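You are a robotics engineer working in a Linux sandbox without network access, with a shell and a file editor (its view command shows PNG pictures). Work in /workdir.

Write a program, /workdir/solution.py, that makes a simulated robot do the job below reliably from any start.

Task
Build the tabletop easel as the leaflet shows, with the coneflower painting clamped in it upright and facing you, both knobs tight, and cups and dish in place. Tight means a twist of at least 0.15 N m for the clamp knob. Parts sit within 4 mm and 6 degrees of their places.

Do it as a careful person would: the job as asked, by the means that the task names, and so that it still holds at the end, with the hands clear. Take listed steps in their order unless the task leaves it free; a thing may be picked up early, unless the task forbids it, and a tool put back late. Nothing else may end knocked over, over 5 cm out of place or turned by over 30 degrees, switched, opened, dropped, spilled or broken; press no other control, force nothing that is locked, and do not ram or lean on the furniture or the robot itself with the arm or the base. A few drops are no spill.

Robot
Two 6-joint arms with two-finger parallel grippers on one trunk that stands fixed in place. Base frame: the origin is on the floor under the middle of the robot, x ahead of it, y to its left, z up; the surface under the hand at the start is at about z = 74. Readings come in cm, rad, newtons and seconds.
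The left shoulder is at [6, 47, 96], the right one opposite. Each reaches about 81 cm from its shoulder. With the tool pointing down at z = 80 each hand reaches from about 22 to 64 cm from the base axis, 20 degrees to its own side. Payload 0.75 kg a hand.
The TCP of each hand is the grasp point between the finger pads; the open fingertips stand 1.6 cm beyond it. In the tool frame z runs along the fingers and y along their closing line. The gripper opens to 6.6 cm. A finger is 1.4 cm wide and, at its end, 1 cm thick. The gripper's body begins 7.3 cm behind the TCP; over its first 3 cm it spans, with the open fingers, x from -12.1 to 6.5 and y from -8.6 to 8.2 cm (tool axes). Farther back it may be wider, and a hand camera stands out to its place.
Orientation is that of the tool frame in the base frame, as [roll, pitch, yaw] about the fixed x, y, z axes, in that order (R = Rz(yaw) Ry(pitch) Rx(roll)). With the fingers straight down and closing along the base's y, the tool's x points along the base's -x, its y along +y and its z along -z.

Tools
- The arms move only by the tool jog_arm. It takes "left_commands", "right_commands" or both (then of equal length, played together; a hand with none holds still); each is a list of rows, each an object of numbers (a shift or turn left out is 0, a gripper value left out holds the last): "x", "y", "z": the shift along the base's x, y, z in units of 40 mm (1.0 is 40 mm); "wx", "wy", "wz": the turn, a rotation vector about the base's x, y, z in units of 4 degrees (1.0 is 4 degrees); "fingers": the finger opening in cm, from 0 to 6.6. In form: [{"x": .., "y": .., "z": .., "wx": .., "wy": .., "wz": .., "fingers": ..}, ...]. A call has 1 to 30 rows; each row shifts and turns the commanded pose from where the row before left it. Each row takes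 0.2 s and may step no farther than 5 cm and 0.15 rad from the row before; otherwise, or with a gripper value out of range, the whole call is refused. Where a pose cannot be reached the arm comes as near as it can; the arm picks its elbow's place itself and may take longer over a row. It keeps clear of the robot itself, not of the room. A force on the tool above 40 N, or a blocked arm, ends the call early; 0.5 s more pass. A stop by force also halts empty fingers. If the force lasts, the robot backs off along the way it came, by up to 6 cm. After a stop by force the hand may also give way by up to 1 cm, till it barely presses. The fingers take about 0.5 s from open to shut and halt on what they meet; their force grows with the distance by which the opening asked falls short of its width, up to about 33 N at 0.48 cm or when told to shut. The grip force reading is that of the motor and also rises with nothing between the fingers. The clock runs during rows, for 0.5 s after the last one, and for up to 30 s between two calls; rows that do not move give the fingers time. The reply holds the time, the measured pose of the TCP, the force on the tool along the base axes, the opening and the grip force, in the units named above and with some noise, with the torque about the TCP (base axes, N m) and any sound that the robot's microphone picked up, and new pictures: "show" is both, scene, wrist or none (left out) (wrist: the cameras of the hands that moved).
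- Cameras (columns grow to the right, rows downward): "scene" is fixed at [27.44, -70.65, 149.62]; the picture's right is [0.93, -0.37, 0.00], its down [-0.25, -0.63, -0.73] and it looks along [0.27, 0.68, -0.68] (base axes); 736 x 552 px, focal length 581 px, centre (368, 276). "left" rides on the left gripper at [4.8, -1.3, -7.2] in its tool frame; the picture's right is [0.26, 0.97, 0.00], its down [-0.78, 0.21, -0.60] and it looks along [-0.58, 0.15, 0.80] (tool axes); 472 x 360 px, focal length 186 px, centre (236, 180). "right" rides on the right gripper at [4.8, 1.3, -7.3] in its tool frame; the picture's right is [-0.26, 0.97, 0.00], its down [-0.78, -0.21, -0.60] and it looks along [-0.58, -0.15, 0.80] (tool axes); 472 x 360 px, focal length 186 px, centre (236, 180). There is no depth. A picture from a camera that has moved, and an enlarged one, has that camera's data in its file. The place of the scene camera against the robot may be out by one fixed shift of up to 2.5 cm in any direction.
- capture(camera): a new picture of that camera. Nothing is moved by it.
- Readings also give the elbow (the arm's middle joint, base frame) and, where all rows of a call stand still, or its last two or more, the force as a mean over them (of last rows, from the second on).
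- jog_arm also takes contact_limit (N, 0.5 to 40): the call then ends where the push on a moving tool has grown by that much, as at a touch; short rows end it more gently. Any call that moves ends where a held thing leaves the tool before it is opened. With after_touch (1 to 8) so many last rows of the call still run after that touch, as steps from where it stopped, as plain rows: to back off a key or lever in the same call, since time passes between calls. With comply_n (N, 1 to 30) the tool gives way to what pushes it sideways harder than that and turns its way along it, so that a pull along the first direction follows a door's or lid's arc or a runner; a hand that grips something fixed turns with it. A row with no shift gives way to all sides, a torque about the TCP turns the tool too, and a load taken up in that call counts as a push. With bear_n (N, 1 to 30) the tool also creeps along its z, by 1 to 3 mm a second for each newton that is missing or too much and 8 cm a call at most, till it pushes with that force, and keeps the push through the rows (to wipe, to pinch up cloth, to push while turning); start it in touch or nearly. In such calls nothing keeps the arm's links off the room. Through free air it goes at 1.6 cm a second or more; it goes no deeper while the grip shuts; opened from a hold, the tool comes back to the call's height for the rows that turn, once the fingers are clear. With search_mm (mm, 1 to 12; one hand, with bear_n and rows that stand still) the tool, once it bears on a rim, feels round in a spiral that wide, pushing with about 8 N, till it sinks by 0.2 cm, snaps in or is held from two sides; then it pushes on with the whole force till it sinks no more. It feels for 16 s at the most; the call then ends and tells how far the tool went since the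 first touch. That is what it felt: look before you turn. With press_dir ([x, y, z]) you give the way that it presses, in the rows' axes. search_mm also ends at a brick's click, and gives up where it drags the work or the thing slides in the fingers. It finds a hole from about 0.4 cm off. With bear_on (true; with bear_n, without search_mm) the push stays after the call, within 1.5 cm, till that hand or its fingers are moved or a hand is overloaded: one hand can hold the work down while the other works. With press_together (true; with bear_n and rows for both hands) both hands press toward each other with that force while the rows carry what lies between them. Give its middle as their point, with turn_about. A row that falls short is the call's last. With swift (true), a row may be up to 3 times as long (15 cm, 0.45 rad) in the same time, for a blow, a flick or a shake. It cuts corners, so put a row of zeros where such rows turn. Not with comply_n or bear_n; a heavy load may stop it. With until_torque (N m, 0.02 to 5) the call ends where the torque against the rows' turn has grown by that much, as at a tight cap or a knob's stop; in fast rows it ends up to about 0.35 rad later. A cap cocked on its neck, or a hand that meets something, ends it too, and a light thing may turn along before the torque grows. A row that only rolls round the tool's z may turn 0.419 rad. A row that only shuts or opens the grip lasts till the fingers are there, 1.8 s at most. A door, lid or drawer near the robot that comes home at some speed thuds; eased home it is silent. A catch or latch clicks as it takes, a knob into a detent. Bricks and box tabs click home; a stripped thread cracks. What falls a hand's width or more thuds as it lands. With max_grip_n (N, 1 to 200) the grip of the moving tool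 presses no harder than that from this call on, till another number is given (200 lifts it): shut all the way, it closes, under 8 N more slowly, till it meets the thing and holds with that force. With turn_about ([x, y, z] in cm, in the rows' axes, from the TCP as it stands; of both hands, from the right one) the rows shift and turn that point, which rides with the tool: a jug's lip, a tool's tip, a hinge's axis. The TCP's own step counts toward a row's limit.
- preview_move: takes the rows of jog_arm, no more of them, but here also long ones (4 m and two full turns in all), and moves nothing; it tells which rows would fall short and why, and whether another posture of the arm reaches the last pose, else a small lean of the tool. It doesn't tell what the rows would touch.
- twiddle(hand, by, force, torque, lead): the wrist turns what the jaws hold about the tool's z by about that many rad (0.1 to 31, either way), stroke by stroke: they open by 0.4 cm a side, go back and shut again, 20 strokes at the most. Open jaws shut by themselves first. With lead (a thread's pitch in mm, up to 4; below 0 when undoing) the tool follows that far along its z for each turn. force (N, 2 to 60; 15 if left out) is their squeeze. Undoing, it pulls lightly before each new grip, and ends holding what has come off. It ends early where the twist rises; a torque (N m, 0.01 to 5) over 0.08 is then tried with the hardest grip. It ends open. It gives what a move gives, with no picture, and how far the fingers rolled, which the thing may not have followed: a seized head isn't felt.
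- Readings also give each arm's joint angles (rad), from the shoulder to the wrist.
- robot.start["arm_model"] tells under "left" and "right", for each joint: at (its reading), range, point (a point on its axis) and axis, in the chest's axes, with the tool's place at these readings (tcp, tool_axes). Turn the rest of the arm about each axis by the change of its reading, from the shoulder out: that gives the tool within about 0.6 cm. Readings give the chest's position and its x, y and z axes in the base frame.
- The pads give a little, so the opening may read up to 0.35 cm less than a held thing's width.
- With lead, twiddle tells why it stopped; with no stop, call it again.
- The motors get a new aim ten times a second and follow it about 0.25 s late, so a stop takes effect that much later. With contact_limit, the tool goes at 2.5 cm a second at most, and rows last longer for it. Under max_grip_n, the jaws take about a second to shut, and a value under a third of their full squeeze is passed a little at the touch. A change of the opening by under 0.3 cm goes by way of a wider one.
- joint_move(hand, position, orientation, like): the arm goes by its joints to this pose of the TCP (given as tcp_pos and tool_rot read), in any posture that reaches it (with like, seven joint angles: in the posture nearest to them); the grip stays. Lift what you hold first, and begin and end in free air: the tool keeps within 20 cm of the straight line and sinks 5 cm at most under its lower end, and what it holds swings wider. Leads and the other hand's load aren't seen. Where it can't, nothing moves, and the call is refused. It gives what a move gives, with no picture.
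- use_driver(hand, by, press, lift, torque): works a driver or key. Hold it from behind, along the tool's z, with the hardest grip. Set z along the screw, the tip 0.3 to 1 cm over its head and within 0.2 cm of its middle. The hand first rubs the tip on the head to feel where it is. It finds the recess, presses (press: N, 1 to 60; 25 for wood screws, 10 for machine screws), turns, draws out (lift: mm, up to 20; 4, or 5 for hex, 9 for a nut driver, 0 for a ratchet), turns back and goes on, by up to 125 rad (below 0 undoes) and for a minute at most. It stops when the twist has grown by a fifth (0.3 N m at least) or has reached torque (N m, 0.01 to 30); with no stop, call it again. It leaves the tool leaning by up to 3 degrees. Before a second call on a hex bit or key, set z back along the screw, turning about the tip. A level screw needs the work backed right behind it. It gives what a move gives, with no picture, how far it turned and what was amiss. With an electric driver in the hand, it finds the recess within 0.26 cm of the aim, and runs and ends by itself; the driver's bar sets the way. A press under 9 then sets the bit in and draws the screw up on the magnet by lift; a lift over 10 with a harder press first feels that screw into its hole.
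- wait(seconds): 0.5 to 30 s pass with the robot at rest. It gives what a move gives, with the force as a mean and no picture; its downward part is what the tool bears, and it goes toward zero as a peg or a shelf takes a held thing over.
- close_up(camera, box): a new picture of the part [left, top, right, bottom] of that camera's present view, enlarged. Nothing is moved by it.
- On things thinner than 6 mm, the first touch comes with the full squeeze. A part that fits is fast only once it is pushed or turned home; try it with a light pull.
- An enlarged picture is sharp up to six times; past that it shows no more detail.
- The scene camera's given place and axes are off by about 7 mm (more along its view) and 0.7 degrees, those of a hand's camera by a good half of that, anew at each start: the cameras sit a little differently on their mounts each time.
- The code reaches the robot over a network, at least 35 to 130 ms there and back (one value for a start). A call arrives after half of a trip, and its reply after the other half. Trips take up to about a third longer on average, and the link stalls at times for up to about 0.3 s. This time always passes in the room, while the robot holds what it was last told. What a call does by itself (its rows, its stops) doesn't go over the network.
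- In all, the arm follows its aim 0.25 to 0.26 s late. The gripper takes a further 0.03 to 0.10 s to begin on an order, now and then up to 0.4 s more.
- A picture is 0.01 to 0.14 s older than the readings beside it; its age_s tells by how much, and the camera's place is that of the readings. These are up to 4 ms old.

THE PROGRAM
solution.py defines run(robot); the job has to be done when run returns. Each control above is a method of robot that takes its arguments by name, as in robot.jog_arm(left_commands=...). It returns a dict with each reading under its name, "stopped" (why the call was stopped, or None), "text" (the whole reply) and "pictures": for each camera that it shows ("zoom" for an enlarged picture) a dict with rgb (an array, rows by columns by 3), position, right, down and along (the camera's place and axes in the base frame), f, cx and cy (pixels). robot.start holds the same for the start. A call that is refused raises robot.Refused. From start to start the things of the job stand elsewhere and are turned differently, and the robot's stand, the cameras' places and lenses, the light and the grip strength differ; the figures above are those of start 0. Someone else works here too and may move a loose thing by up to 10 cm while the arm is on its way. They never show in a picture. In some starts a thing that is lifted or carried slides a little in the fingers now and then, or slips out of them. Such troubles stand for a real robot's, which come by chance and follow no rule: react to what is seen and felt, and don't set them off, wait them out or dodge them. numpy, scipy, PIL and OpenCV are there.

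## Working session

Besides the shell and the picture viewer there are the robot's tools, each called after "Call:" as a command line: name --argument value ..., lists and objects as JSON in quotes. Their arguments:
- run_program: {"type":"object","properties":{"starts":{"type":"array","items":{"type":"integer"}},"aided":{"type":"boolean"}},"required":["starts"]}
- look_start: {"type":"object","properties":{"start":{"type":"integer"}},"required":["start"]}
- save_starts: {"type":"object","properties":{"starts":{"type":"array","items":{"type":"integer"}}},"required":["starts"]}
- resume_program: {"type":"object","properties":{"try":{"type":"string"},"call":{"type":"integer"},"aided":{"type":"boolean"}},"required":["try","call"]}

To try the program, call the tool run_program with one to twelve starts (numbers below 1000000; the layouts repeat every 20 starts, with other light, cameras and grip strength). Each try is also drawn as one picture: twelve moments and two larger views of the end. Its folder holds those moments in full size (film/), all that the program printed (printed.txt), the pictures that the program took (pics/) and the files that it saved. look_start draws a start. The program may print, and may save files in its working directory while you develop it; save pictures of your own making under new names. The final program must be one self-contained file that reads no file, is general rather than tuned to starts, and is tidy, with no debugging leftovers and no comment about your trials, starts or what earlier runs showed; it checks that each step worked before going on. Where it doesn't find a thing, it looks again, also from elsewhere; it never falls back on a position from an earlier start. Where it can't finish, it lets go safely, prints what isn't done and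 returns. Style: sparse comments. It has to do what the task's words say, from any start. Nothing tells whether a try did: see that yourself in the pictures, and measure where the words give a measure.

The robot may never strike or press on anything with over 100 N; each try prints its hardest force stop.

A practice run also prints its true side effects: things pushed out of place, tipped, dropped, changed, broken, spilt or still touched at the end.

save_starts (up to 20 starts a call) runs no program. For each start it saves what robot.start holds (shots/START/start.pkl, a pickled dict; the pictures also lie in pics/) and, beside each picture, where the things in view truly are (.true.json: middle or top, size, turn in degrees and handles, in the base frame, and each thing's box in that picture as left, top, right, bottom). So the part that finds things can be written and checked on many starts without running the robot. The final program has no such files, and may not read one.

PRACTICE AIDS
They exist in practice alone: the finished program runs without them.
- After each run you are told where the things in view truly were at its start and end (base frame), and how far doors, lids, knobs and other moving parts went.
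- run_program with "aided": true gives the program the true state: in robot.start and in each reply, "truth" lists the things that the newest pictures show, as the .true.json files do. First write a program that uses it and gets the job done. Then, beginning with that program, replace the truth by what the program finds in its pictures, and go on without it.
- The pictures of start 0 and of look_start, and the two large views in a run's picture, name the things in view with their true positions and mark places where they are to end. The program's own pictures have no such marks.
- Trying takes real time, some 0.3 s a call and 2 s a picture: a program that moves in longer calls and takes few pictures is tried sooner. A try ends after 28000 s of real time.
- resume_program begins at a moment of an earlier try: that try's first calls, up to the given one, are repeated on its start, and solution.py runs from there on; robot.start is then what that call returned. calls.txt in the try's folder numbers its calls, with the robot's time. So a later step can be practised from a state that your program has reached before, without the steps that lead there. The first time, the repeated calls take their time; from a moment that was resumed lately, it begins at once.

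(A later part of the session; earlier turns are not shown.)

Call:
run_program --starts '[1010,1011,1012,1014,1015,1017,1018,1019,1021,1026]'

```text
start 1010: the program ran to its end; ended at 2266 s after 1262 calls; force stops 0; side effects: none; picture: runs/033_start1010/film.png
truly, at the start (base frame, cm): easel base middle [41.2, -2.0, 78.3], turned 176.0 degrees; easel upright middle [43.7, 18.9, 76.6], turned -90.0 degrees; stop peg middle [28.2, 18.0, 75.7], turned 113.0 degrees; water cup middle [50.1, 30.6, 76.9], turned -45.0 degrees; easel upright middle [43.7, 13.9, 76.6], turned -90.0 degrees; stop peg middle [60.6, 14.6, 76.8], turned 72.0 degrees; water cup middle [63.2, 9.3, 76.5], turned 121.0 degrees; easel ledge middle [32.4, -24.5, 76.2], turned -90.0 degrees; coneflower painting middle [39.5, 31.7, 76.7], turned -90.0 degrees; top clamp middle [42.5, -24.5, 76.7], turned -90.0 degrees; head rail middle [54.9, -31.3, 75.7], turned -168.0 degrees; porcelain dish middle [66.8, -20.3, 74.9], turned 74.0 degrees; clamp knob middle [30.5, 23.1, 75.9], turned -169.0 degrees; clamp knob middle [47.7, -18.9, 75.9], turned -154.0 degrees; easel board middle [45.5, -1.0, 75.6], turned -90.0 degrees
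truly, at the end (base frame, cm): easel base middle [40.2, -1.2, 78.3], turned -90.0 degrees; easel upright middle [45.0, -6.8, 89.8], turned -91.0 degrees; stop peg middle [43.1, -6.8, 83.9], turned -98.0 degrees; water cup middle [33.8, -8.5, 78.2], turned -4.0 degrees; easel upright middle [45.1, 4.2, 89.8], turned -91.0 degrees; stop peg middle [43.2, 4.2, 83.9], turned -88.0 degrees; water cup middle [34.0, 5.9, 78.2], turned 42.0 degrees; easel ledge middle [43.1, -1.2, 85.8], turned -90.0 degrees; coneflower painting middle [44.3, -1.1, 91.6], turned -90.0 degrees; top clamp middle [46.4, -1.3, 97.2], turned -90.0 degrees; head rail middle [47.5, -1.4, 100.9], turned 89.0 degrees; porcelain dish middle [33.9, -1.1, 77.3], turned 90.0 degrees; clamp knob middle [47.8, 4.2, 102.3], turned 146.0 degrees; clamp knob middle [47.7, -6.8, 102.3], turned 8.0 degrees
The easel is built.

start 1011: the program ran to its end; ended at 2549 s after 1343 calls; force stops 0; side effects: none; picture: runs/033_start1011/film.png
truly, at the start (base frame, cm): easel base middle [37.9, -3.3, 78.3], turned -176.0 degrees; easel upright middle [43.7, 18.9, 76.6], turned -90.0 degrees; stop peg middle [51.3, 28.5, 76.8], turned 150.0 degrees; water cup middle [61.7, 40.4, 76.9], turned 85.0 degrees; easel upright middle [43.7, 13.9, 76.6], turned -90.0 degrees; stop peg middle [62.8, -28.7, 75.7], turned -45.0 degrees; water cup middle [60.6, 34.3, 76.9], turned -11.0 degrees; easel ledge middle [32.4, -24.5, 76.2], turned -90.0 degrees; coneflower painting middle [39.5, 31.7, 76.7], turned -90.0 degrees; top clamp middle [40.5, -32.8, 76.6], turned -92.0 degrees; head rail middle [49.5, -24.5, 75.7], turned -90.0 degrees; porcelain dish middle [57.1, -10.1, 76.0], turned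 109.0 degrees; clamp knob middle [63.5, 8.4, 74.8], turned -24.0 degrees; clamp knob middle [57.7, 0.2, 75.9], turned 179.0 degrees; easel board middle [45.5, -1.0, 75.6], turned -90.0 degrees
truly, at the end (base frame, cm): easel base middle [40.5, -0.8, 78.3], turned -91.0 degrees; easel upright middle [45.3, -6.4, 89.8], turned -91.0 degrees; stop peg middle [43.6, 4.6, 83.9], turned 87.0 degrees; water cup middle [34.1, -8.0, 78.2], turned 3.0 degrees; easel upright middle [45.5, 4.5, 89.8], turned -91.0 degrees; water cup middle [34.3, 6.4, 78.2], turned -105.0 degrees; easel ledge middle [43.4, -0.9, 85.8], turned -91.0 degrees; coneflower painting middle [44.7, -0.8, 91.6], turned -91.0 degrees; top clamp middle [46.7, -1.0, 97.2], turned -91.0 degrees; head rail middle [47.8, -1.0, 100.9], turned 89.0 degrees; porcelain dish middle [34.2, -0.6, 77.3], turned 89.0 degrees; clamp knob middle [48.0, -6.4, 102.3], turned 143.0 degrees; clamp knob middle [48.2, 4.5, 102.3], turned 153.0 degrees
The easel is built.

start 1012: the program ran to its end; ended at 2585 s after 1409 calls; force stops 0; side effects: none; picture: runs/033_start1012/film.png
truly, at the start (base frame, cm): easel base middle [39.9, -1.0, 78.3], turned -90.0 degrees; easel upright middle [43.7, 18.9, 76.6], turned -90.0 degrees; stop peg middle [56.5, 5.8, 76.8], turned -60.0 degrees; water cup middle [51.3, 45.0, 75.8], turned -64.0 degrees; easel upright middle [43.7, 13.9, 76.6], turned -90.0 degrees; stop peg middle [52.5, 2.5, 76.8], turned -19.0 degrees; water cup middle [61.1, 26.1, 76.9], turned -93.0 degrees; easel ledge middle [32.5, -24.5, 76.2], turned -90.0 degrees; coneflower painting middle [39.5, 31.7, 76.7], turned -90.0 degrees; top clamp middle [43.1, -28.4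, 76.6], turned -100.0 degrees; head rail middle [49.5, -24.5, 75.7], turned -90.0 degrees; porcelain dish middle [64.4, -17.9, 74.9], turned 92.0 degrees; clamp knob middle [55.4, -20.9, 75.9], turned -92.0 degrees; clamp knob middle [63.2, -29.0, 75.0], turned -152.0 degrees; easel board middle [45.5, -1.0, 75.6], turned -90.0 degrees
truly, at the end (base frame, cm): easel base middle [40.3, -1.4, 78.3], turned -92.0 degrees; easel upright middle [44.9, -7.0, 89.8], turned -92.0 degrees; stop peg middle [43.4, 3.9, 83.9], turned -119.0 degrees; water cup middle [33.7, -8.4, 78.2], turned -170.0 degrees; easel upright middle [45.3, 3.9, 89.8], turned -92.0 degrees; stop peg middle [43.0, -7.0, 83.9], turned -94.0 degrees; water cup middle [34.2, 6.0, 78.2], turned -136.0 degrees; easel ledge middle [43.1, -1.5, 85.8], turned -92.0 degrees; coneflower painting middle [44.4, -1.5, 91.6], turned -92.0 degrees; top clamp middle [46.4, -1.7, 97.2], turned -92.0 degrees; head rail middle [47.5, -1.7, 101.0], turned 87.0 degrees; porcelain dish middle [33.9, -1.1, 77.3], turned 88.0 degrees; clamp knob middle [48.0, 3.7, 102.3], turned -165.0 degrees; clamp knob middle [47.6, -7.1, 102.3], turned 31.0 degrees
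The easel is built.

start 1014: the program ran to its end; ended at 2595 s after 1393 calls; force stops 0; side effects: none; picture: runs/033_start1014/film.png
truly, at the start (base frame, cm): easel base middle [39.9, -1.0, 78.3], turned -90.0 degrees; easel upright middle [43.7, 18.9, 76.6], turned -90.0 degrees; stop peg middle [65.2, 27.8, 75.7], turned -175.0 degrees; water cup middle [63.4, 17.4, 76.5], turned 77.0 degrees; easel upright middle [43.7, 13.9, 76.6], turned -90.0 degrees; stop peg middle [64.0, -16.0, 75.7], turned 70.0 degrees; water cup middle [50.7, 29.3, 76.9], turned 79.0 degrees; easel ledge middle [32.2, -30.3, 76.2], turned 65.0 degrees; coneflower painting middle [50.6, 42.1, 75.2], turned 95.0 degrees; top clamp middle [42.5, -24.5, 76.7], turned -90.0 degrees; head rail middle [65.8, -32.1, 74.6], turned 87.0 degrees; porcelain dish middle [67.4, -8.0, 74.9], turned 57.0 degrees; clamp knob middle [26.9, -0.1, 74.8], turned -157.0 degrees; clamp knob middle [64.2, 5.3, 75.2], turned -93.0 degrees; easel board middle [45.5, -1.0, 75.6], turned -90.0 degrees
truly, at the end (base frame, cm): easel base middle [40.3, -0.9, 78.3], turned -90.0 degrees; easel upright middle [45.1, -6.4, 89.8], turned -90.0 degrees; stop peg middle [43.2, -6.4, 83.9], turned 82.0 degrees; water cup middle [33.9, 6.2, 78.2], turned -11.0 degrees; easel upright middle [45.1, 4.5, 89.8], turned -90.0 degrees; stop peg middle [43.2, 4.6, 83.9], turned -100.0 degrees; water cup middle [33.9, -8.2, 78.2], turned 112.0 degrees; easel ledge middle [43.1, -0.9, 85.8], turned -90.0 degrees; coneflower painting middle [44.3, -0.9, 91.6], turned -90.0 degrees; top clamp middle [46.4, -0.9, 97.2], turned -90.0 degrees; head rail middle [47.5, -0.9, 101.0], turned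 89.0 degrees; porcelain dish middle [33.9, -0.8, 77.3], turned 90.0 degrees; clamp knob middle [47.8, -6.4, 102.3], turned -72.0 degrees; clamp knob middle [47.8, 4.5, 102.3], turned 68.0 degrees
The easel is built.

start 1015: the program ran to its end; ended at 2313 s after 1318 calls; force stops 0; side effects: none; picture: runs/033_start1015/film.png
truly, at the start (base frame, cm): easel base middle [43.5, -5.9, 78.3], turned -91.0 degrees; easel upright middle [47.8, 13.9, 76.6], turned -91.0 degrees; stop peg middle [70.2, -22.2, 75.7], turned 75.0 degrees; water cup middle [65.6, 13.4, 76.9], turned 177.0 degrees; easel upright middle [47.7, 8.9, 76.6], turned -91.0 degrees; stop peg middle [68.8, -27.8, 75.7], turned 78.0 degrees; water cup middle [54.6, 22.8, 76.9], turned 105.0 degrees; easel ledge middle [35.8, -33.7, 76.2], turned 60.0 degrees; coneflower painting middle [43.8, 26.8, 76.7], turned -91.0 degrees; top clamp middle [45.7, -29.4, 76.7], turned -91.0 degrees; head rail middle [52.7, -29.6, 75.7], turned -91.0 degrees; porcelain dish middle [61.4, -26.3, 76.0], turned 106.0 degrees; clamp knob middle [64.7, -12.3, 75.9], turned 23.0 degrees; clamp knob middle [72.1, -17.8, 74.8], turned -14.0 degrees; easel board middle [49.2, -6.0, 75.6], turned -91.0 degrees
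truly, at the end (base frame, cm): easel base middle [44.0, -5.7, 78.3], turned -91.0 degrees; easel upright middle [48.7, -11.2, 89.8], turned -91.0 degrees; stop peg middle [47.0, -0.2, 83.9], turned -94.0 degrees; water cup middle [37.8, 1.7, 78.2], turned 138.0 degrees; easel upright middle [48.9, -0.3, 89.8], turned -91.0 degrees; water cup middle [37.5, -12.8, 78.2], turned 115.0 degrees; easel ledge middle [46.8, -5.7, 85.8], turned -91.0 degrees; coneflower painting middle [48.1, -5.6, 91.6], turned -91.0 degrees; top clamp middle [50.1, -5.8, 97.2], turned -91.0 degrees; head rail middle [51.2, -5.9, 101.0], turned -92.0 degrees; porcelain dish middle [37.6, -5.4, 77.3], turned 89.0 degrees; clamp knob middle [51.3, -11.3, 102.3], turned -114.0 degrees; clamp knob middle [51.6, -0.4, 102.3], turned -42.0 degrees
The easel is built.

start 1017: the program ran to its end; ended at 2226 s after 1301 calls; force stops 0; side effects: none; picture: runs/033_start1017/film.png
truly, at the start (base frame, cm): easel base middle [38.9, 4.3, 78.3], turned -90.0 degrees; easel upright middle [42.6, 24.2, 76.6], turned -90.0 degrees; stop peg middle [59.6, -18.2, 76.8], turned 120.0 degrees; water cup middle [58.7, 39.7, 76.9], turned 84.0 degrees; easel upright middle [42.6, 19.2, 76.6], turned -90.0 degrees; stop peg middle [40.1, 31.1, 76.8], turned 158.0 degrees; water cup middle [60.1, 25.7, 76.9], turned 175.0 degrees; easel ledge middle [31.6, -19.3, 76.2], turned -90.0 degrees; coneflower painting middle [43.8, 47.1, 75.2], turned -41.0 degrees; top clamp middle [41.7, -19.2, 76.7], turned -90.0 degrees; head rail middle [51.4, -20.4, 75.7], turned -119.0 degrees; porcelain dish middle [64.8, -4.1, 75.5], turned -143.0 degrees; clamp knob middle [65.5, 32.8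, 74.8], turned 176.0 degrees; clamp knob middle [54.2, -6.7, 75.9], turned 112.0 degrees; easel board middle [44.5, 4.3, 75.6], turned -90.0 degrees
truly, at the end (base frame, cm): easel base middle [39.0, 4.3, 78.3], turned -90.0 degrees; easel upright middle [43.9, -1.2, 89.8], turned -90.0 degrees; water cup middle [32.7, -3.1, 78.2], turned 24.0 degrees; easel upright middle [43.8, 9.7, 89.8], turned -89.0 degrees; stop peg middle [41.9, 9.8, 83.9], turned -117.0 degrees; water cup middle [32.7, 11.4, 78.2], turned 137.0 degrees; easel ledge middle [41.9, 4.3, 85.8], turned -90.0 degrees; coneflower painting middle [43.1, 4.2, 91.6], turned -90.0 degrees; top clamp middle [45.2, 4.3, 97.2], turned -90.0 degrees; head rail middle [46.2, 4.3, 101.0], turned 90.0 degrees; porcelain dish middle [32.7, 4.3, 77.3], turned -90.0 degrees; clamp knob middle [46.5, -1.1, 102.3], turned -64.0 degrees; clamp knob middle [46.5, 9.8, 102.3], turned 65.0 degrees
The easel is built.

start 1018: the program ran to its end; ended at 2792 s after 1508 calls; force stops 0; side effects: none; picture: runs/033_start1018/film.png
truly, at the start (base frame, cm): easel base middle [38.3, 8.2, 78.3], turned 10.0 degrees; easel upright middle [43.7, 28.9, 76.6], turned -90.0 degrees; stop peg middle [58.8, 24.3, 76.8], turned 141.0 degrees; water cup middle [59.7, 37.9, 76.9], turned -38.0 degrees; easel upright middle [43.7, 23.9, 76.6], turned -90.0 degrees; stop peg middle [61.4, -14.0, 76.8], turned 59.0 degrees; water cup middle [65.2, 13.2, 75.8], turned -167.0 degrees; easel ledge middle [32.4, -14.5, 76.2], turned -90.0 degrees; coneflower painting middle [50.2, 54.9, 75.0], turned -97.0 degrees; top clamp middle [39.6, -20.5, 75.9], turned 90.0 degrees; head rail middle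 [50.0, -17.8, 75.7], turned -101.0 degrees; porcelain dish middle [64.7, -5.0, 75.5], turned -127.0 degrees; clamp knob middle [55.0, 10.3, 75.9], turned 112.0 degrees; clamp knob middle [54.3, -3.3, 75.9], turned -30.0 degrees; easel board middle [45.5, 9.0, 75.6], turned -90.0 degrees
truly, at the end (base frame, cm): easel base middle [40.3, 9.0, 78.3], turned -86.0 degrees; easel upright middle [45.5, 3.8, 89.8], turned -86.0 degrees; stop peg middle [42.9, 14.7, 83.9], turned -78.0 degrees; water cup middle [34.5, 1.4, 78.2], turned -92.0 degrees; easel upright middle [44.8, 14.7, 89.8], turned -86.0 degrees; stop peg middle [43.6, 3.6, 83.9], turned -113.0 degrees; water cup middle [33.5, 15.6, 78.2], turned -93.0 degrees; easel ledge middle [43.2, 9.1, 85.8], turned -86.0 degrees; coneflower painting middle [44.4, 9.1, 91.6], turned -86.0 degrees; top clamp middle [46.5, 9.3, 97.2], turned -86.0 degrees; head rail middle [47.5, 9.5, 101.0], turned 93.0 degrees; porcelain dish middle [33.9, 8.6, 77.3], turned -86.0 degrees; clamp knob middle [48.1, 4.0, 102.3], turned 59.0 degrees; clamp knob middle [47.4, 14.9, 102.3], turned -148.0 degrees
The easel is built.

start 1019: the program ran to its end; ended at 2613 s after 1513 calls; force stops 0; side effects: none; picture: runs/033_start1019/film.png
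truly, at the start (base frame, cm): easel base middle [39.8, 9.0, 78.3], turned -90.0 degrees; easel upright middle [43.7, 28.9, 76.6], turned -90.0 degrees; stop peg middle [62.4, -11.2, 75.7], turned 174.0 degrees; water cup middle [53.3, 14.5, 76.9], turned 84.0 degrees; easel upright middle [43.7, 23.9, 76.6], turned -90.0 degrees; stop peg middle [46.3, 33.9, 76.8], turned 69.0 degrees; water cup middle [64.0, 22.8, 76.3], turned 124.0 degrees; easel ledge middle [33.7, -15.0, 76.2], turned 112.0 degrees; coneflower painting middle [47.8, 55.8, 74.8], turned 3.0 degrees; top clamp middle [42.5, -14.5, 76.7], turned -90.0 degrees; head rail middle [49.5, -14.5, 75.7], turned -90.0 degrees; porcelain dish middle [65.9, -17.1, 75.5], turned -158.0 degrees; clamp knob middle [60.6, -4.8, 75.9], turned 78.0 degrees; clamp knob middle [66.3, -6.7, 74.8], turned -156.0 degrees; easel board middle [45.5, 9.0, 75.6], turned -90.0 degrees
truly, at the end (base frame, cm): easel base middle [40.1, 9.4, 78.3], turned -91.0 degrees; easel upright middle [44.9, 3.8, 89.8], turned -91.0 degrees; stop peg middle [43.0, 3.8, 83.9], turned -89.0 degrees; water cup middle [33.8, 2.2, 78.2], turned -35.0 degrees; easel upright middle [45.0, 14.8, 89.8], turned -91.0 degrees; stop peg middle [43.2, 14.8, 83.9], turned 97.0 degrees; water cup middle [33.9, 16.6, 78.2], turned -172.0 degrees; easel ledge middle [43.0, 9.3, 85.8], turned -91.0 degrees; coneflower painting middle [44.3, 9.1, 91.6], turned 89.0 degrees; top clamp middle [46.3, 9.3, 97.2], turned -91.0 degrees; head rail middle [47.4, 9.3, 100.9], turned 89.0 degrees; porcelain dish middle [33.8, 9.4, 77.3], turned 89.0 degrees; clamp knob middle [47.7, 14.7, 102.3], turned -21.0 degrees; clamp knob middle [47.6, 3.8, 102.3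], turned -152.0 degrees
The easel is built.

start 1021: the program ran to its end; ended at 2855 s after 1601 calls; force stops 0; side effects: none; picture: runs/033_start1021/film.png
truly, at the start (base frame, cm): easel base middle [44.5, -6.6, 78.3], turned -91.0 degrees; easel upright middle [48.6, 13.3, 76.6], turned -91.0 degrees; stop peg middle [64.1, 9.8, 76.8], turned 42.0 degrees; water cup middle [67.1, 34.3, 76.9], turned -63.0 degrees; easel upright middle [48.6, 8.3, 76.6], turned -91.0 degrees; stop peg middle [70.6, -34.5, 75.7], turned -66.0 degrees; water cup middle [53.5, 39.3, 75.8], turned 32.0 degrees; easel ledge middle [34.6, -39.5, 76.2], turned 88.0 degrees; coneflower painting middle [61.1, 22.4, 75.3], turned -163.0 degrees; top clamp middle [53.0, -35.9, 75.9], turned -23.0 degrees; head rail middle [64.7, -31.7, 75.7], turned -85.0 degrees; porcelain dish middle [69.3, -12.4, 75.5], turned 9.0 degrees; clamp knob middle [48.0, 17.6, 75.9], turned 148.0 degrees; clamp knob middle [58.7, -23.2, 75.9], turned 69.0 degrees; easel board middle [50.2, -6.7, 75.6], turned -91.0 degrees
truly, at the end (base frame, cm): easel base middle [44.7, -6.6, 78.3], turned -92.0 degrees; easel upright middle [49.4, -12.3, 89.8], turned -92.0 degrees; stop peg middle [47.8, -1.2, 83.9], turned -100.0 degrees; water cup middle [38.6, 0.7, 78.2], turned -174.0 degrees; easel upright middle [49.7, -1.4, 89.8], turned -92.0 degrees; stop peg middle [47.5, -12.3, 83.9], turned 86.0 degrees; water cup middle [38.1, -13.7, 78.2], turned 64.0 degrees; easel ledge middle [47.6, -6.7, 85.8], turned -92.0 degrees; coneflower painting middle [48.8, -6.8, 91.6], turned -92.0 degrees; top clamp middle [50.9, -6.9, 97.2], turned -92.0 degrees; head rail middle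 [52.0, -6.9, 101.0], turned -92.0 degrees; porcelain dish middle [38.4, -6.4, 77.3], turned 88.0 degrees; clamp knob middle [52.4, -1.5, 102.3], turned 9.0 degrees; clamp knob middle [52.1, -12.4, 102.3], turned -40.0 degrees
The easel is built.

start 1026: the program ran to its end; ended at 1683 s after 709 calls; force stops 2, the hardest at 40 N; side effects: none; picture: runs/033_start1026/film.png
truly, at the start (base frame, cm): easel base middle [39.9, 9.0, 78.3], turned -90.0 degrees; easel upright middle [43.7, 28.9, 76.6], turned -90.0 degrees; stop peg middle [53.1, 5.9, 76.8], turned -71.0 degrees; water cup middle [49.3, 43.8, 76.9], turned -92.0 degrees; easel upright middle [43.7, 23.9, 76.6], turned -90.0 degrees; stop peg middle [59.7, -20.7, 76.8], turned 62.0 degrees; water cup middle [63.8, 26.9, 76.4], turned -53.0 degrees; easel ledge middle [31.9, -14.0, 76.2], turned 89.0 degrees; coneflower painting middle [39.5, 41.7, 76.7], turned -90.0 degrees; top clamp middle [40.1, -21.2, 76.5], turned -80.0 degrees; head rail middle [52.4, -13.7, 75.7], turned 24.0 degrees; porcelain dish middle [58.2, -1.2, 76.0], turned -158.0 degrees; clamp knob middle [61.1, 20.4, 75.9], turned -36.0 degrees; clamp knob middle [66.9, 9.0, 74.8], turned -90.0 degrees; easel board middle [45.5, 9.0, 75.6], turned -90.0 degrees
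truly, at the end (base frame, cm): easel base middle [40.0, 9.2, 78.3], turned -90.0 degrees; easel upright middle [44.9, 3.7, 89.8], turned -90.0 degrees; stop peg middle [43.0, 3.6, 83.9], turned -13.0 degrees; water cup middle [49.3, 43.8, 76.9], turned -92.0 degrees; easel upright middle [44.8, 14.7, 89.8], turned -90.0 degrees; stop peg middle [42.9, 14.6, 83.9], turned 106.0 degrees; water cup middle [63.9, 26.9, 76.3], turned -53.0 degrees; easel ledge middle [32.6, -14.6, 76.2], turned 91.0 degrees; coneflower painting middle [39.5, 41.7, 76.7], turned -90.0 degrees; top clamp middle [40.1, -21.2, 76.5], turned -80.0 degrees; head rail middle [52.4, -13.7, 75.7], turned 24.0 degrees; clamp knob middle [61.1, 20.4, 75.9], turned -36.0 degrees; easel board middle [45.5, 9.0, 75.6], turned -90.0 degrees
Stopped because the ledge has gone. Not done: ledge, painting, clamp, rail, knob, knob, dish, cup, cup
CAPPED
```

```bash
cd /workdir; ls runs | tail -15; wc -l src/*.py; cat lg2.sh
```

```text
032_start29
032_start31
032_start33
032_start35
032_start36
033_start1010
033_start1011
033_start1012
033_start1014
033_start1015
033_start1017
033_start1018
033_start1019
033_start1021
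033_start1026
   360 src/a_geom.py
    98 src/b_parts.py
   223 src/c_vision.py
   182 src/d_find.py
   324 src/e_arm.py
   285 src/f_bench.py
   918 src/g_handling.py
   478 src/h_build.py
    11 src/x_run.py
  2879 total
#!/bin/bash
# lg2.sh RUNDIR from to [pattern]: condensed log between call numbers
awk -v a=${2:-0} -v b=${3:-99999} '$1+0>=a && $1+0<=b' /workdir/runs/$1/log.txt | grep -v '|   fit .*[0-9] *[0-9.]*s$\|CHECKPOINT\||     [a-z]* [0-9]\|^  \|^Trace\|^$\|^During' | grep "${4:-.}" | sed 's/  */ /g; s/np.float64//g' | cut -c1-${W:-140}
[ctx8] x_run.py recreated; bak/ has src backups; mock.py RUN = kinematic smoke test (no vision). exp7.py = painting pick experiment
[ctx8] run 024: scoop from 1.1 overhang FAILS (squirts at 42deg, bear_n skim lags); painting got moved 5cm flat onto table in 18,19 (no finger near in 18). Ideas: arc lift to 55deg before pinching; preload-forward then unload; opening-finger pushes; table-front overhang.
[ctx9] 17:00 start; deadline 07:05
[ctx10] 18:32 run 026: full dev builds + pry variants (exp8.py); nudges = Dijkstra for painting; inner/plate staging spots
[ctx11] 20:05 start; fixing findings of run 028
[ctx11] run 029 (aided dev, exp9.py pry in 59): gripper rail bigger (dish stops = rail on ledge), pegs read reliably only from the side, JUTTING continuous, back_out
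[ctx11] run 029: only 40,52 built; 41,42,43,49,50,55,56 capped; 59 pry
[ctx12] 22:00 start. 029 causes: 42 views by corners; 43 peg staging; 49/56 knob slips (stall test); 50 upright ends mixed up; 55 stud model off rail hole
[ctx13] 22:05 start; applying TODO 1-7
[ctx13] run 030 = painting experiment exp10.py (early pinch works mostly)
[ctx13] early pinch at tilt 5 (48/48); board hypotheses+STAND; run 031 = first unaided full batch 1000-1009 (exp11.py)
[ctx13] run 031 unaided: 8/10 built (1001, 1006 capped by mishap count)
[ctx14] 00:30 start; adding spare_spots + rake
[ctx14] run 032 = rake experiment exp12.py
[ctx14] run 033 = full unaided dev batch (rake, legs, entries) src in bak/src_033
```

```bash
cd /workdir; wc -l runs/033_start1026/printed.txt; grep -n -i "mishap\|stopped\|gone" runs/033_start1026/printed.txt | cut -c1-200 | head -40
```

```text
2 runs/033_start1026/printed.txt
1:Stopped because the ledge has gone. Not done: ledge, painting, clamp, rail, knob, knob, dish, cup, cup
```

View /workdir/runs/033_start1019/film.png

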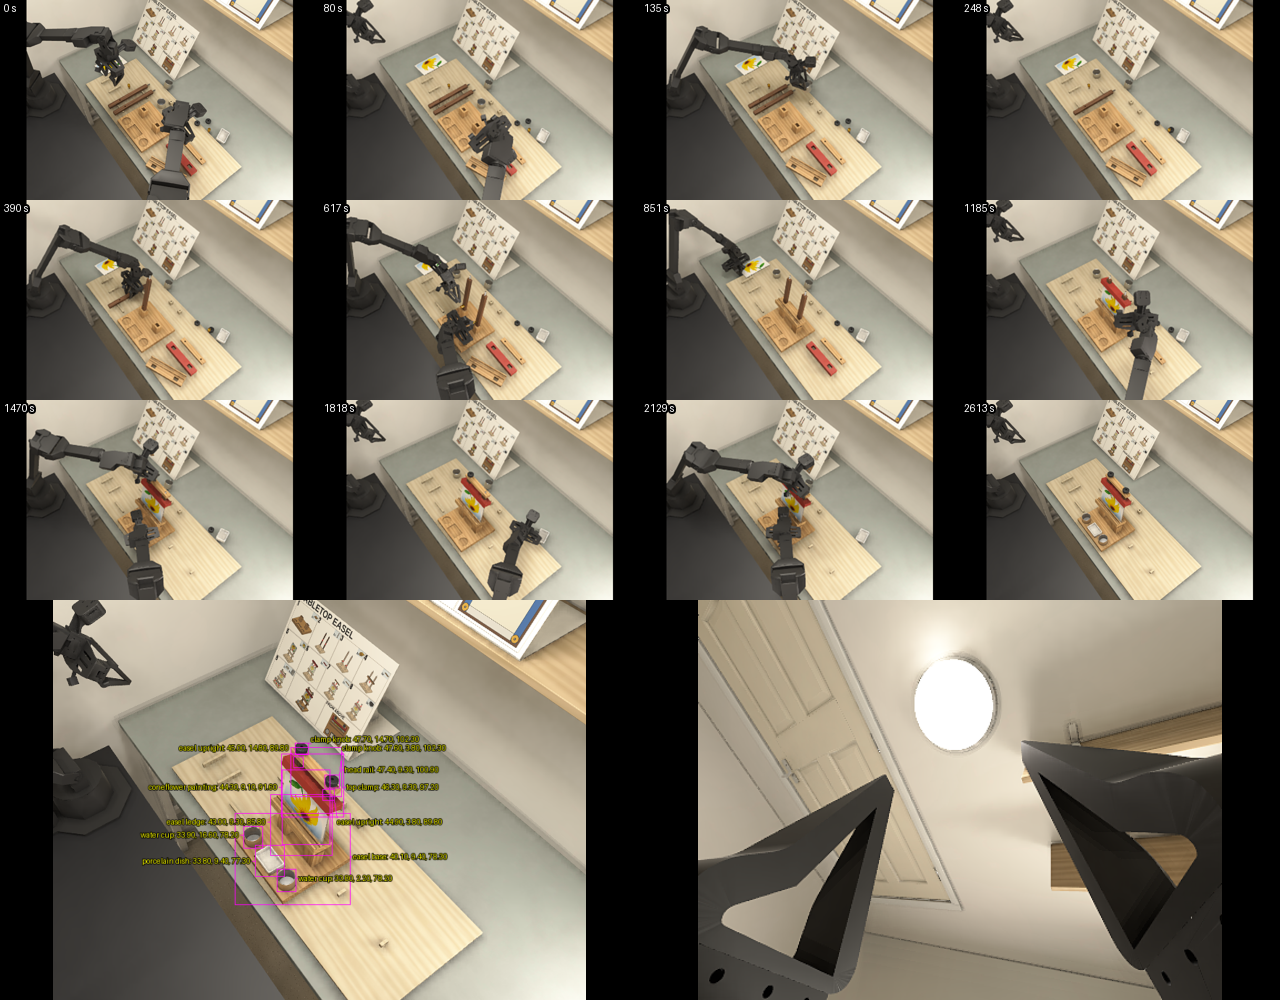

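```bash
cd /workdir; ls runs/033_start1019 runs/033_start1019/film | head -50; ls runs/033_start1019/d | tail -8; ls runs/033_start1019/pics | tail -5; W=170 ./lg2.sh 033_start1019 0 99999 "MISHAP\|painting" | head -60
```

```text
runs/033_start1019:
calls.txt
ck_in_clamp4.pkl
ck_in_cup8.pkl
ck_in_cup9.pkl
ck_in_dish7.pkl
ck_in_knob10.pkl
ck_in_knob11.pkl
ck_in_ledge5.pkl
ck_in_painting3.pkl
ck_in_peg12.pkl
ck_in_peg13.pkl
ck_in_rail6.pkl
ck_in_upright1.pkl
ck_in_upright2.pkl
ck_seen.pkl
d
film
film.png
log.txt
moves.txt
pics
printed.txt
solution.py

runs/033_start1019/film:
00_0s.png
01_80s.png
02_135s.png
03_248s.png
04_390s.png
05_617s.png
06_851s.png
07_1185s.png
08_1470s.png
09_1818s.png
10_2129s.png
11_2613s.png
96.pkl
96.png
965.after
965.pkl
965.png
982.after
982.pkl
982.png
961_zoom.png
962_zoom.json
962_zoom.png
981_zoom.json
981_zoom.png
488 772| STEP painting 0
494 789| SHOVE painting 14.4 left 6.2 [ 2.33 46.88 -0.3 2.46 44.28 -0.04]
513 825| SHOVE painting 12.2 left 6.2 [ 2.47 44.26 -0.11 5.06 44.36 -0.11]
530 859| SHOVE painting 11.1 left 3.6 [ 5.21 44.61 -0.11 6.5 44.66 -0.14]
547 889| SHOVE painting 9.4 left 6.2 [ 6.49 44.74 -0.13 6.59 42.15 0.2 ]
559 914| SHOVE painting 8.0 left 3.6 [ 6.59 41.55 0.21 6.64 40.25 0.2 ]
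580 945| PLAN painting [('12.0', 'l', 'tuple'), ('inf', 'l', 'NoneType'), ('inf', 'r', 'NoneType')]
600 985| PLAN painting [('6.8', 'l', 'tuple'), ('inf', 'l', 'NoneType')]
623 1024| PLAN painting [('1.6', 'r', 'NoneType')]
663 1067| REST painting [ 0.06 -0.13 0.04 0.06 4.88 -1.26]
1491 2590| CHECK painting 0.79 [ 0.08 -0.29 0.16 -0.26 3.82 -0.16]
```

```bash
cd /workdir; W=190 ./lg2.sh 033_start1026 0 99999 | tail -90
```

```text
339 734| push to 0.21: 0.34 [0.05 0.05] [ -4.4 -10.6 0.5]
340 736| push to -0.50: -0.12 [0.04 0.14] [ -9.8 -20. 3.3]
346 741| REST peg [-0.05 -0. -0.04 -0.39 -3. 3.72]
349 741| EASEL 0.74 [-5.61 0.8 ] -0.1
349 741| STEP peg -1
349 741| PLAN peg [('3.8', 'r', 'NoneType'), ('inf', 'l', 'NoneType')]
349 741| hold right [ 0.29 -0. 0.93] z [-0.97 0. -0.26] y [0. 1. 0.] q [ 0.44 0.26 2.06 0.29 0.94 -2.17]
361 766| closing, off by [-0. -0.06 -0.01] [ 0.7 0.2 -7.6]
362 767| gap 1.27 for 1.40
365 769| PLAN peg [('1.2', 'r', 'NoneType')]
365 769| hold right [0.31 0.01 0.99] z [-0.97 -0. -0.25] y [-0. 1. -0.01] q [ 0.49 0.34 2.11 0.34 0.81 -2.2 ]
371 780| sight 2 off [0.13 0.13 1.96] [ 0.43 0.36 -0.13]
376 785| sight 2 off [0.01 0.05 0.68] [-0.32 0.3 -0.39]
382 792| sight 2 off [ 0.02 -0. 0.31] [ 0.06 0.15 -0.17]
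385 794| sight 2 off [ 0.02 -0.05 -0.57] [ 1. -0.3 0.11]
385 794| entered to 0.57 [ 0.01 -0.08] [-8.1 -8.1 2.3]
386 796| push to 0.13: 0.30 [-0.03 -0.02] [-7.9 -7.7 2.8]
387 798| push to -0.50: -0.13 [-0.02 0.09] [-11. -11.2 3.3]
392 803| REST peg [-0.04 -0.02 -0.03 0.13 -3.13 1.8 ]
395 803| EASEL 0.74 [-5.53 0.84] 0.4
416 882| STEP ledge 0
416 882| PLAN ledge [('7.5', 'l', 'NoneType'), ('inf', 'r', 'NoneType')]
416 882| hold left [-1.83 6.79 1.14] z [ 0.26 -0.97 0. ] y [0. 0. 1.] q [-0.08 0.81 1.72 -1.45 1.29 2.46]
420 889| MISHAP the ledge has gone
427 903| EASEL 0.75 [-5.51 0.88] 0.4
437 952| STEP ledge 0
437 952| PLAN ledge [('3.6', 'l', 'NoneType'), ('inf', 'r', 'NoneType')]
437 952| hold left [-1.75 2. 1.14] z [1. 0. 0.] y [ 0. -0. -1.] q [-0.73 0.37 1.67 0.02 1.08 2.36]
441 960| MISHAP the ledge has gone
455 1005| EASEL 0.70 0.68 0.64 [-5.5 0.89] 0.4
458 1005| CHECK upright 0.87 [ 0.06 0. 0.07 -0.14 0.3 0.35]
461 1005| CHECK upright 0.88 [-0.01 -0.03 0.07 -0.08 0.34 0.78]
463 1005| CHECK peg 0.81 [ 0.01 -0.04 -0.02 -0.47 -6.03 1.73]
466 1005| CHECK peg 0.70 [ 0.01 -0. -0.02 -0.77 -4.68 2.54]
476 1028| EASEL 0.75 [-5.5 0.9] 0.4
488 1082| STEP ledge 0
488 1082| PLAN ledge [('8.7', 'l', 'tuple'), ('inf', 'l', 'NoneType'), ('inf', 'r', 'NoneType')]
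488 1082| hold left [-1.75 -4. 1.14] z [-0.71 0.71 0. ] y [0. 0. 1.] q [-0.28 0.7 1.44 -0.85 1.11 1.68]
492 1090| MISHAP the ledge has gone
499 1103| EASEL 0.75 [-5.51 0.89] 0.4
505 1140| STEP ledge 0
505 1140| PLAN ledge [('8.5', 'l', 'tuple'), ('8.8', 'l', 'tuple'), ('inf', 'l', 'NoneType')]
505 1140| hold left [-1.75 2. 1.14] z [-1. 0. 0.] y [ 0. 0. -1.] q [-0.97 0.37 1.74 0.25 0.89 0.44]
509 1148| MISHAP the ledge has gone
523 1191| EASEL 0.74 [-5.5 0.91] 0.3
526 1191| CHECK upright 0.80 [ 0.04 -0. 0.06 -0.13 0.27 0.01]
529 1191| CHECK upright 0.91 [-0.02 -0.04 0.09 -0.13 0.35 0.8 ]
531 1191| CHECK peg 0.70 [ 0.02 -0.04 -0.06 -0.14 -4.5 2.2 ]
534 1191| CHECK peg 0.72 [-0.01 -0.01 -0.02 -1.07 -4.16 0.17]
544 1216| EASEL 0.74 [-5.51 0.89] 0.4
550 1249| STEP ledge 0
550 1249| PLAN ledge [('5.5', 'l', 'NoneType'), ('inf', 'r', 'NoneType')]
550 1249| hold left [-1.75 2. 1.14] z [ 0.71 -0.71 0. ] y [-0. -0. -1.] q [-0.31 0.59 1.6 -0.94 0.96 -1.3 ]
554 1256| MISHAP the ledge has gone
561 1272| EASEL 0.74 [-5.51 0.89] 0.4
573 1331| STEP ledge 0
573 1331| PLAN ledge [('8.2', 'l', 'tuple'), ('inf', 'l', 'NoneType'), ('inf', 'r', 'NoneType')]
573 1331| hold left [-1.75 4. 1.14] z [ 0.71 -0.71 0. ] y [-0. -0. -1.] q [-0.3 0.58 1.63 -0.94 0.95 -1.28]
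577 1338| MISHAP the ledge has gone
590 1381| EASEL 0.72 [-5.5 0.89] 0.3
593 1381| CHECK upright 0.78 [-0. -0.03 0.05 -0.19 0.33 0.54]
596 1381| CHECK upright 0.89 [-0.03 -0.05 0.06 -0.16 0.38 0.86]
598 1381| CHECK peg 0.76 [ 0.04 -0.04 -0.05 -0.03 -4.63 3.84]
601 1381| CHECK peg 0.68 [ 0.05 -0.02 -0.01 -1.16 -5.02 -0.19]
612 1406| EASEL 0.73 [-5.51 0.89] 0.4
612 1406| STEP ledge 0
612 1406| PLAN ledge [('2.8', 'l', 'NoneType'), ('2.9', 'r', 'NoneType')]
612 1406| hold left [-1.75 0. 1.14] z [0.97 0.26 0. ] y [0. 0. 1.] q [-1.28 0.64 1.36 0.62 1.22 -0.01]
616 1421| MISHAP the ledge has gone
623 1434| EASEL 0.74 [-5.51 0.89] 0.4
644 1528| STEP ledge 0
644 1528| PLAN ledge [('8.1', 'l', 'tuple'), ('8.8', 'l', 'tuple'), ('inf', 'l', 'NoneType')]
644 1528| hold left [-1.75 0. 1.14] z [-0.97 -0.26 0. ] y [0. 0. 1.] q [-0.38 0.42 1.79 -0.55 1.08 -0.07]
648 1535| MISHAP the ledge has gone
661 1577| EASEL 0.72 [-5.51 0.9 ] 0.4
664 1577| CHECK upright 0.84 [-0. -0.03 0.05 -0.16 0.35 0.74]
667 1577| CHECK upright 0.91 [-0.03 -0.05 0.07 -0.12 0.35 0.71]
670 1577| CHECK peg 0.73 [ 0.02 -0.02 -0.06 -1.08 -4.3 1.22]
673 1577| CHECK peg 0.71 [ 0.01 -0.04 -0.06 -1.81 -4.56 2.12]
683 1601| EASEL 0.74 [-5.51 0.89] 0.4
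683 1601| STEP ledge 0
683 1601| PLAN ledge [('2.7', 'l', 'NoneType'), ('2.9', 'r', 'NoneType')]
683 1601| hold left [-1.75 0. 1.14] z [0.97 0.26 0. ] y [0. 0. 1.] q [-1.29 0.67 1.3 0.61 1.28 -0. ]
687 1610| MISHAP the ledge has gone
694 1624| EASEL 0.74 [-5.52 0.89] 0.4
704 1673| STEP ledge 0
704 1673| PLAN ledge [('8.6', 'l', 'tuple'), ('inf', 'l', 'NoneType'), ('inf', 'r', 'NoneType')]
704 1673| hold left [-1.75 2. 1.14] z [-1. 0. 0.] y [0. 0. 1.] q [-0.97 0.53 1.46 0.12 1.07 0.54]
709 1683| MISHAP the ledge has gone
709 1683| CAPPED
```

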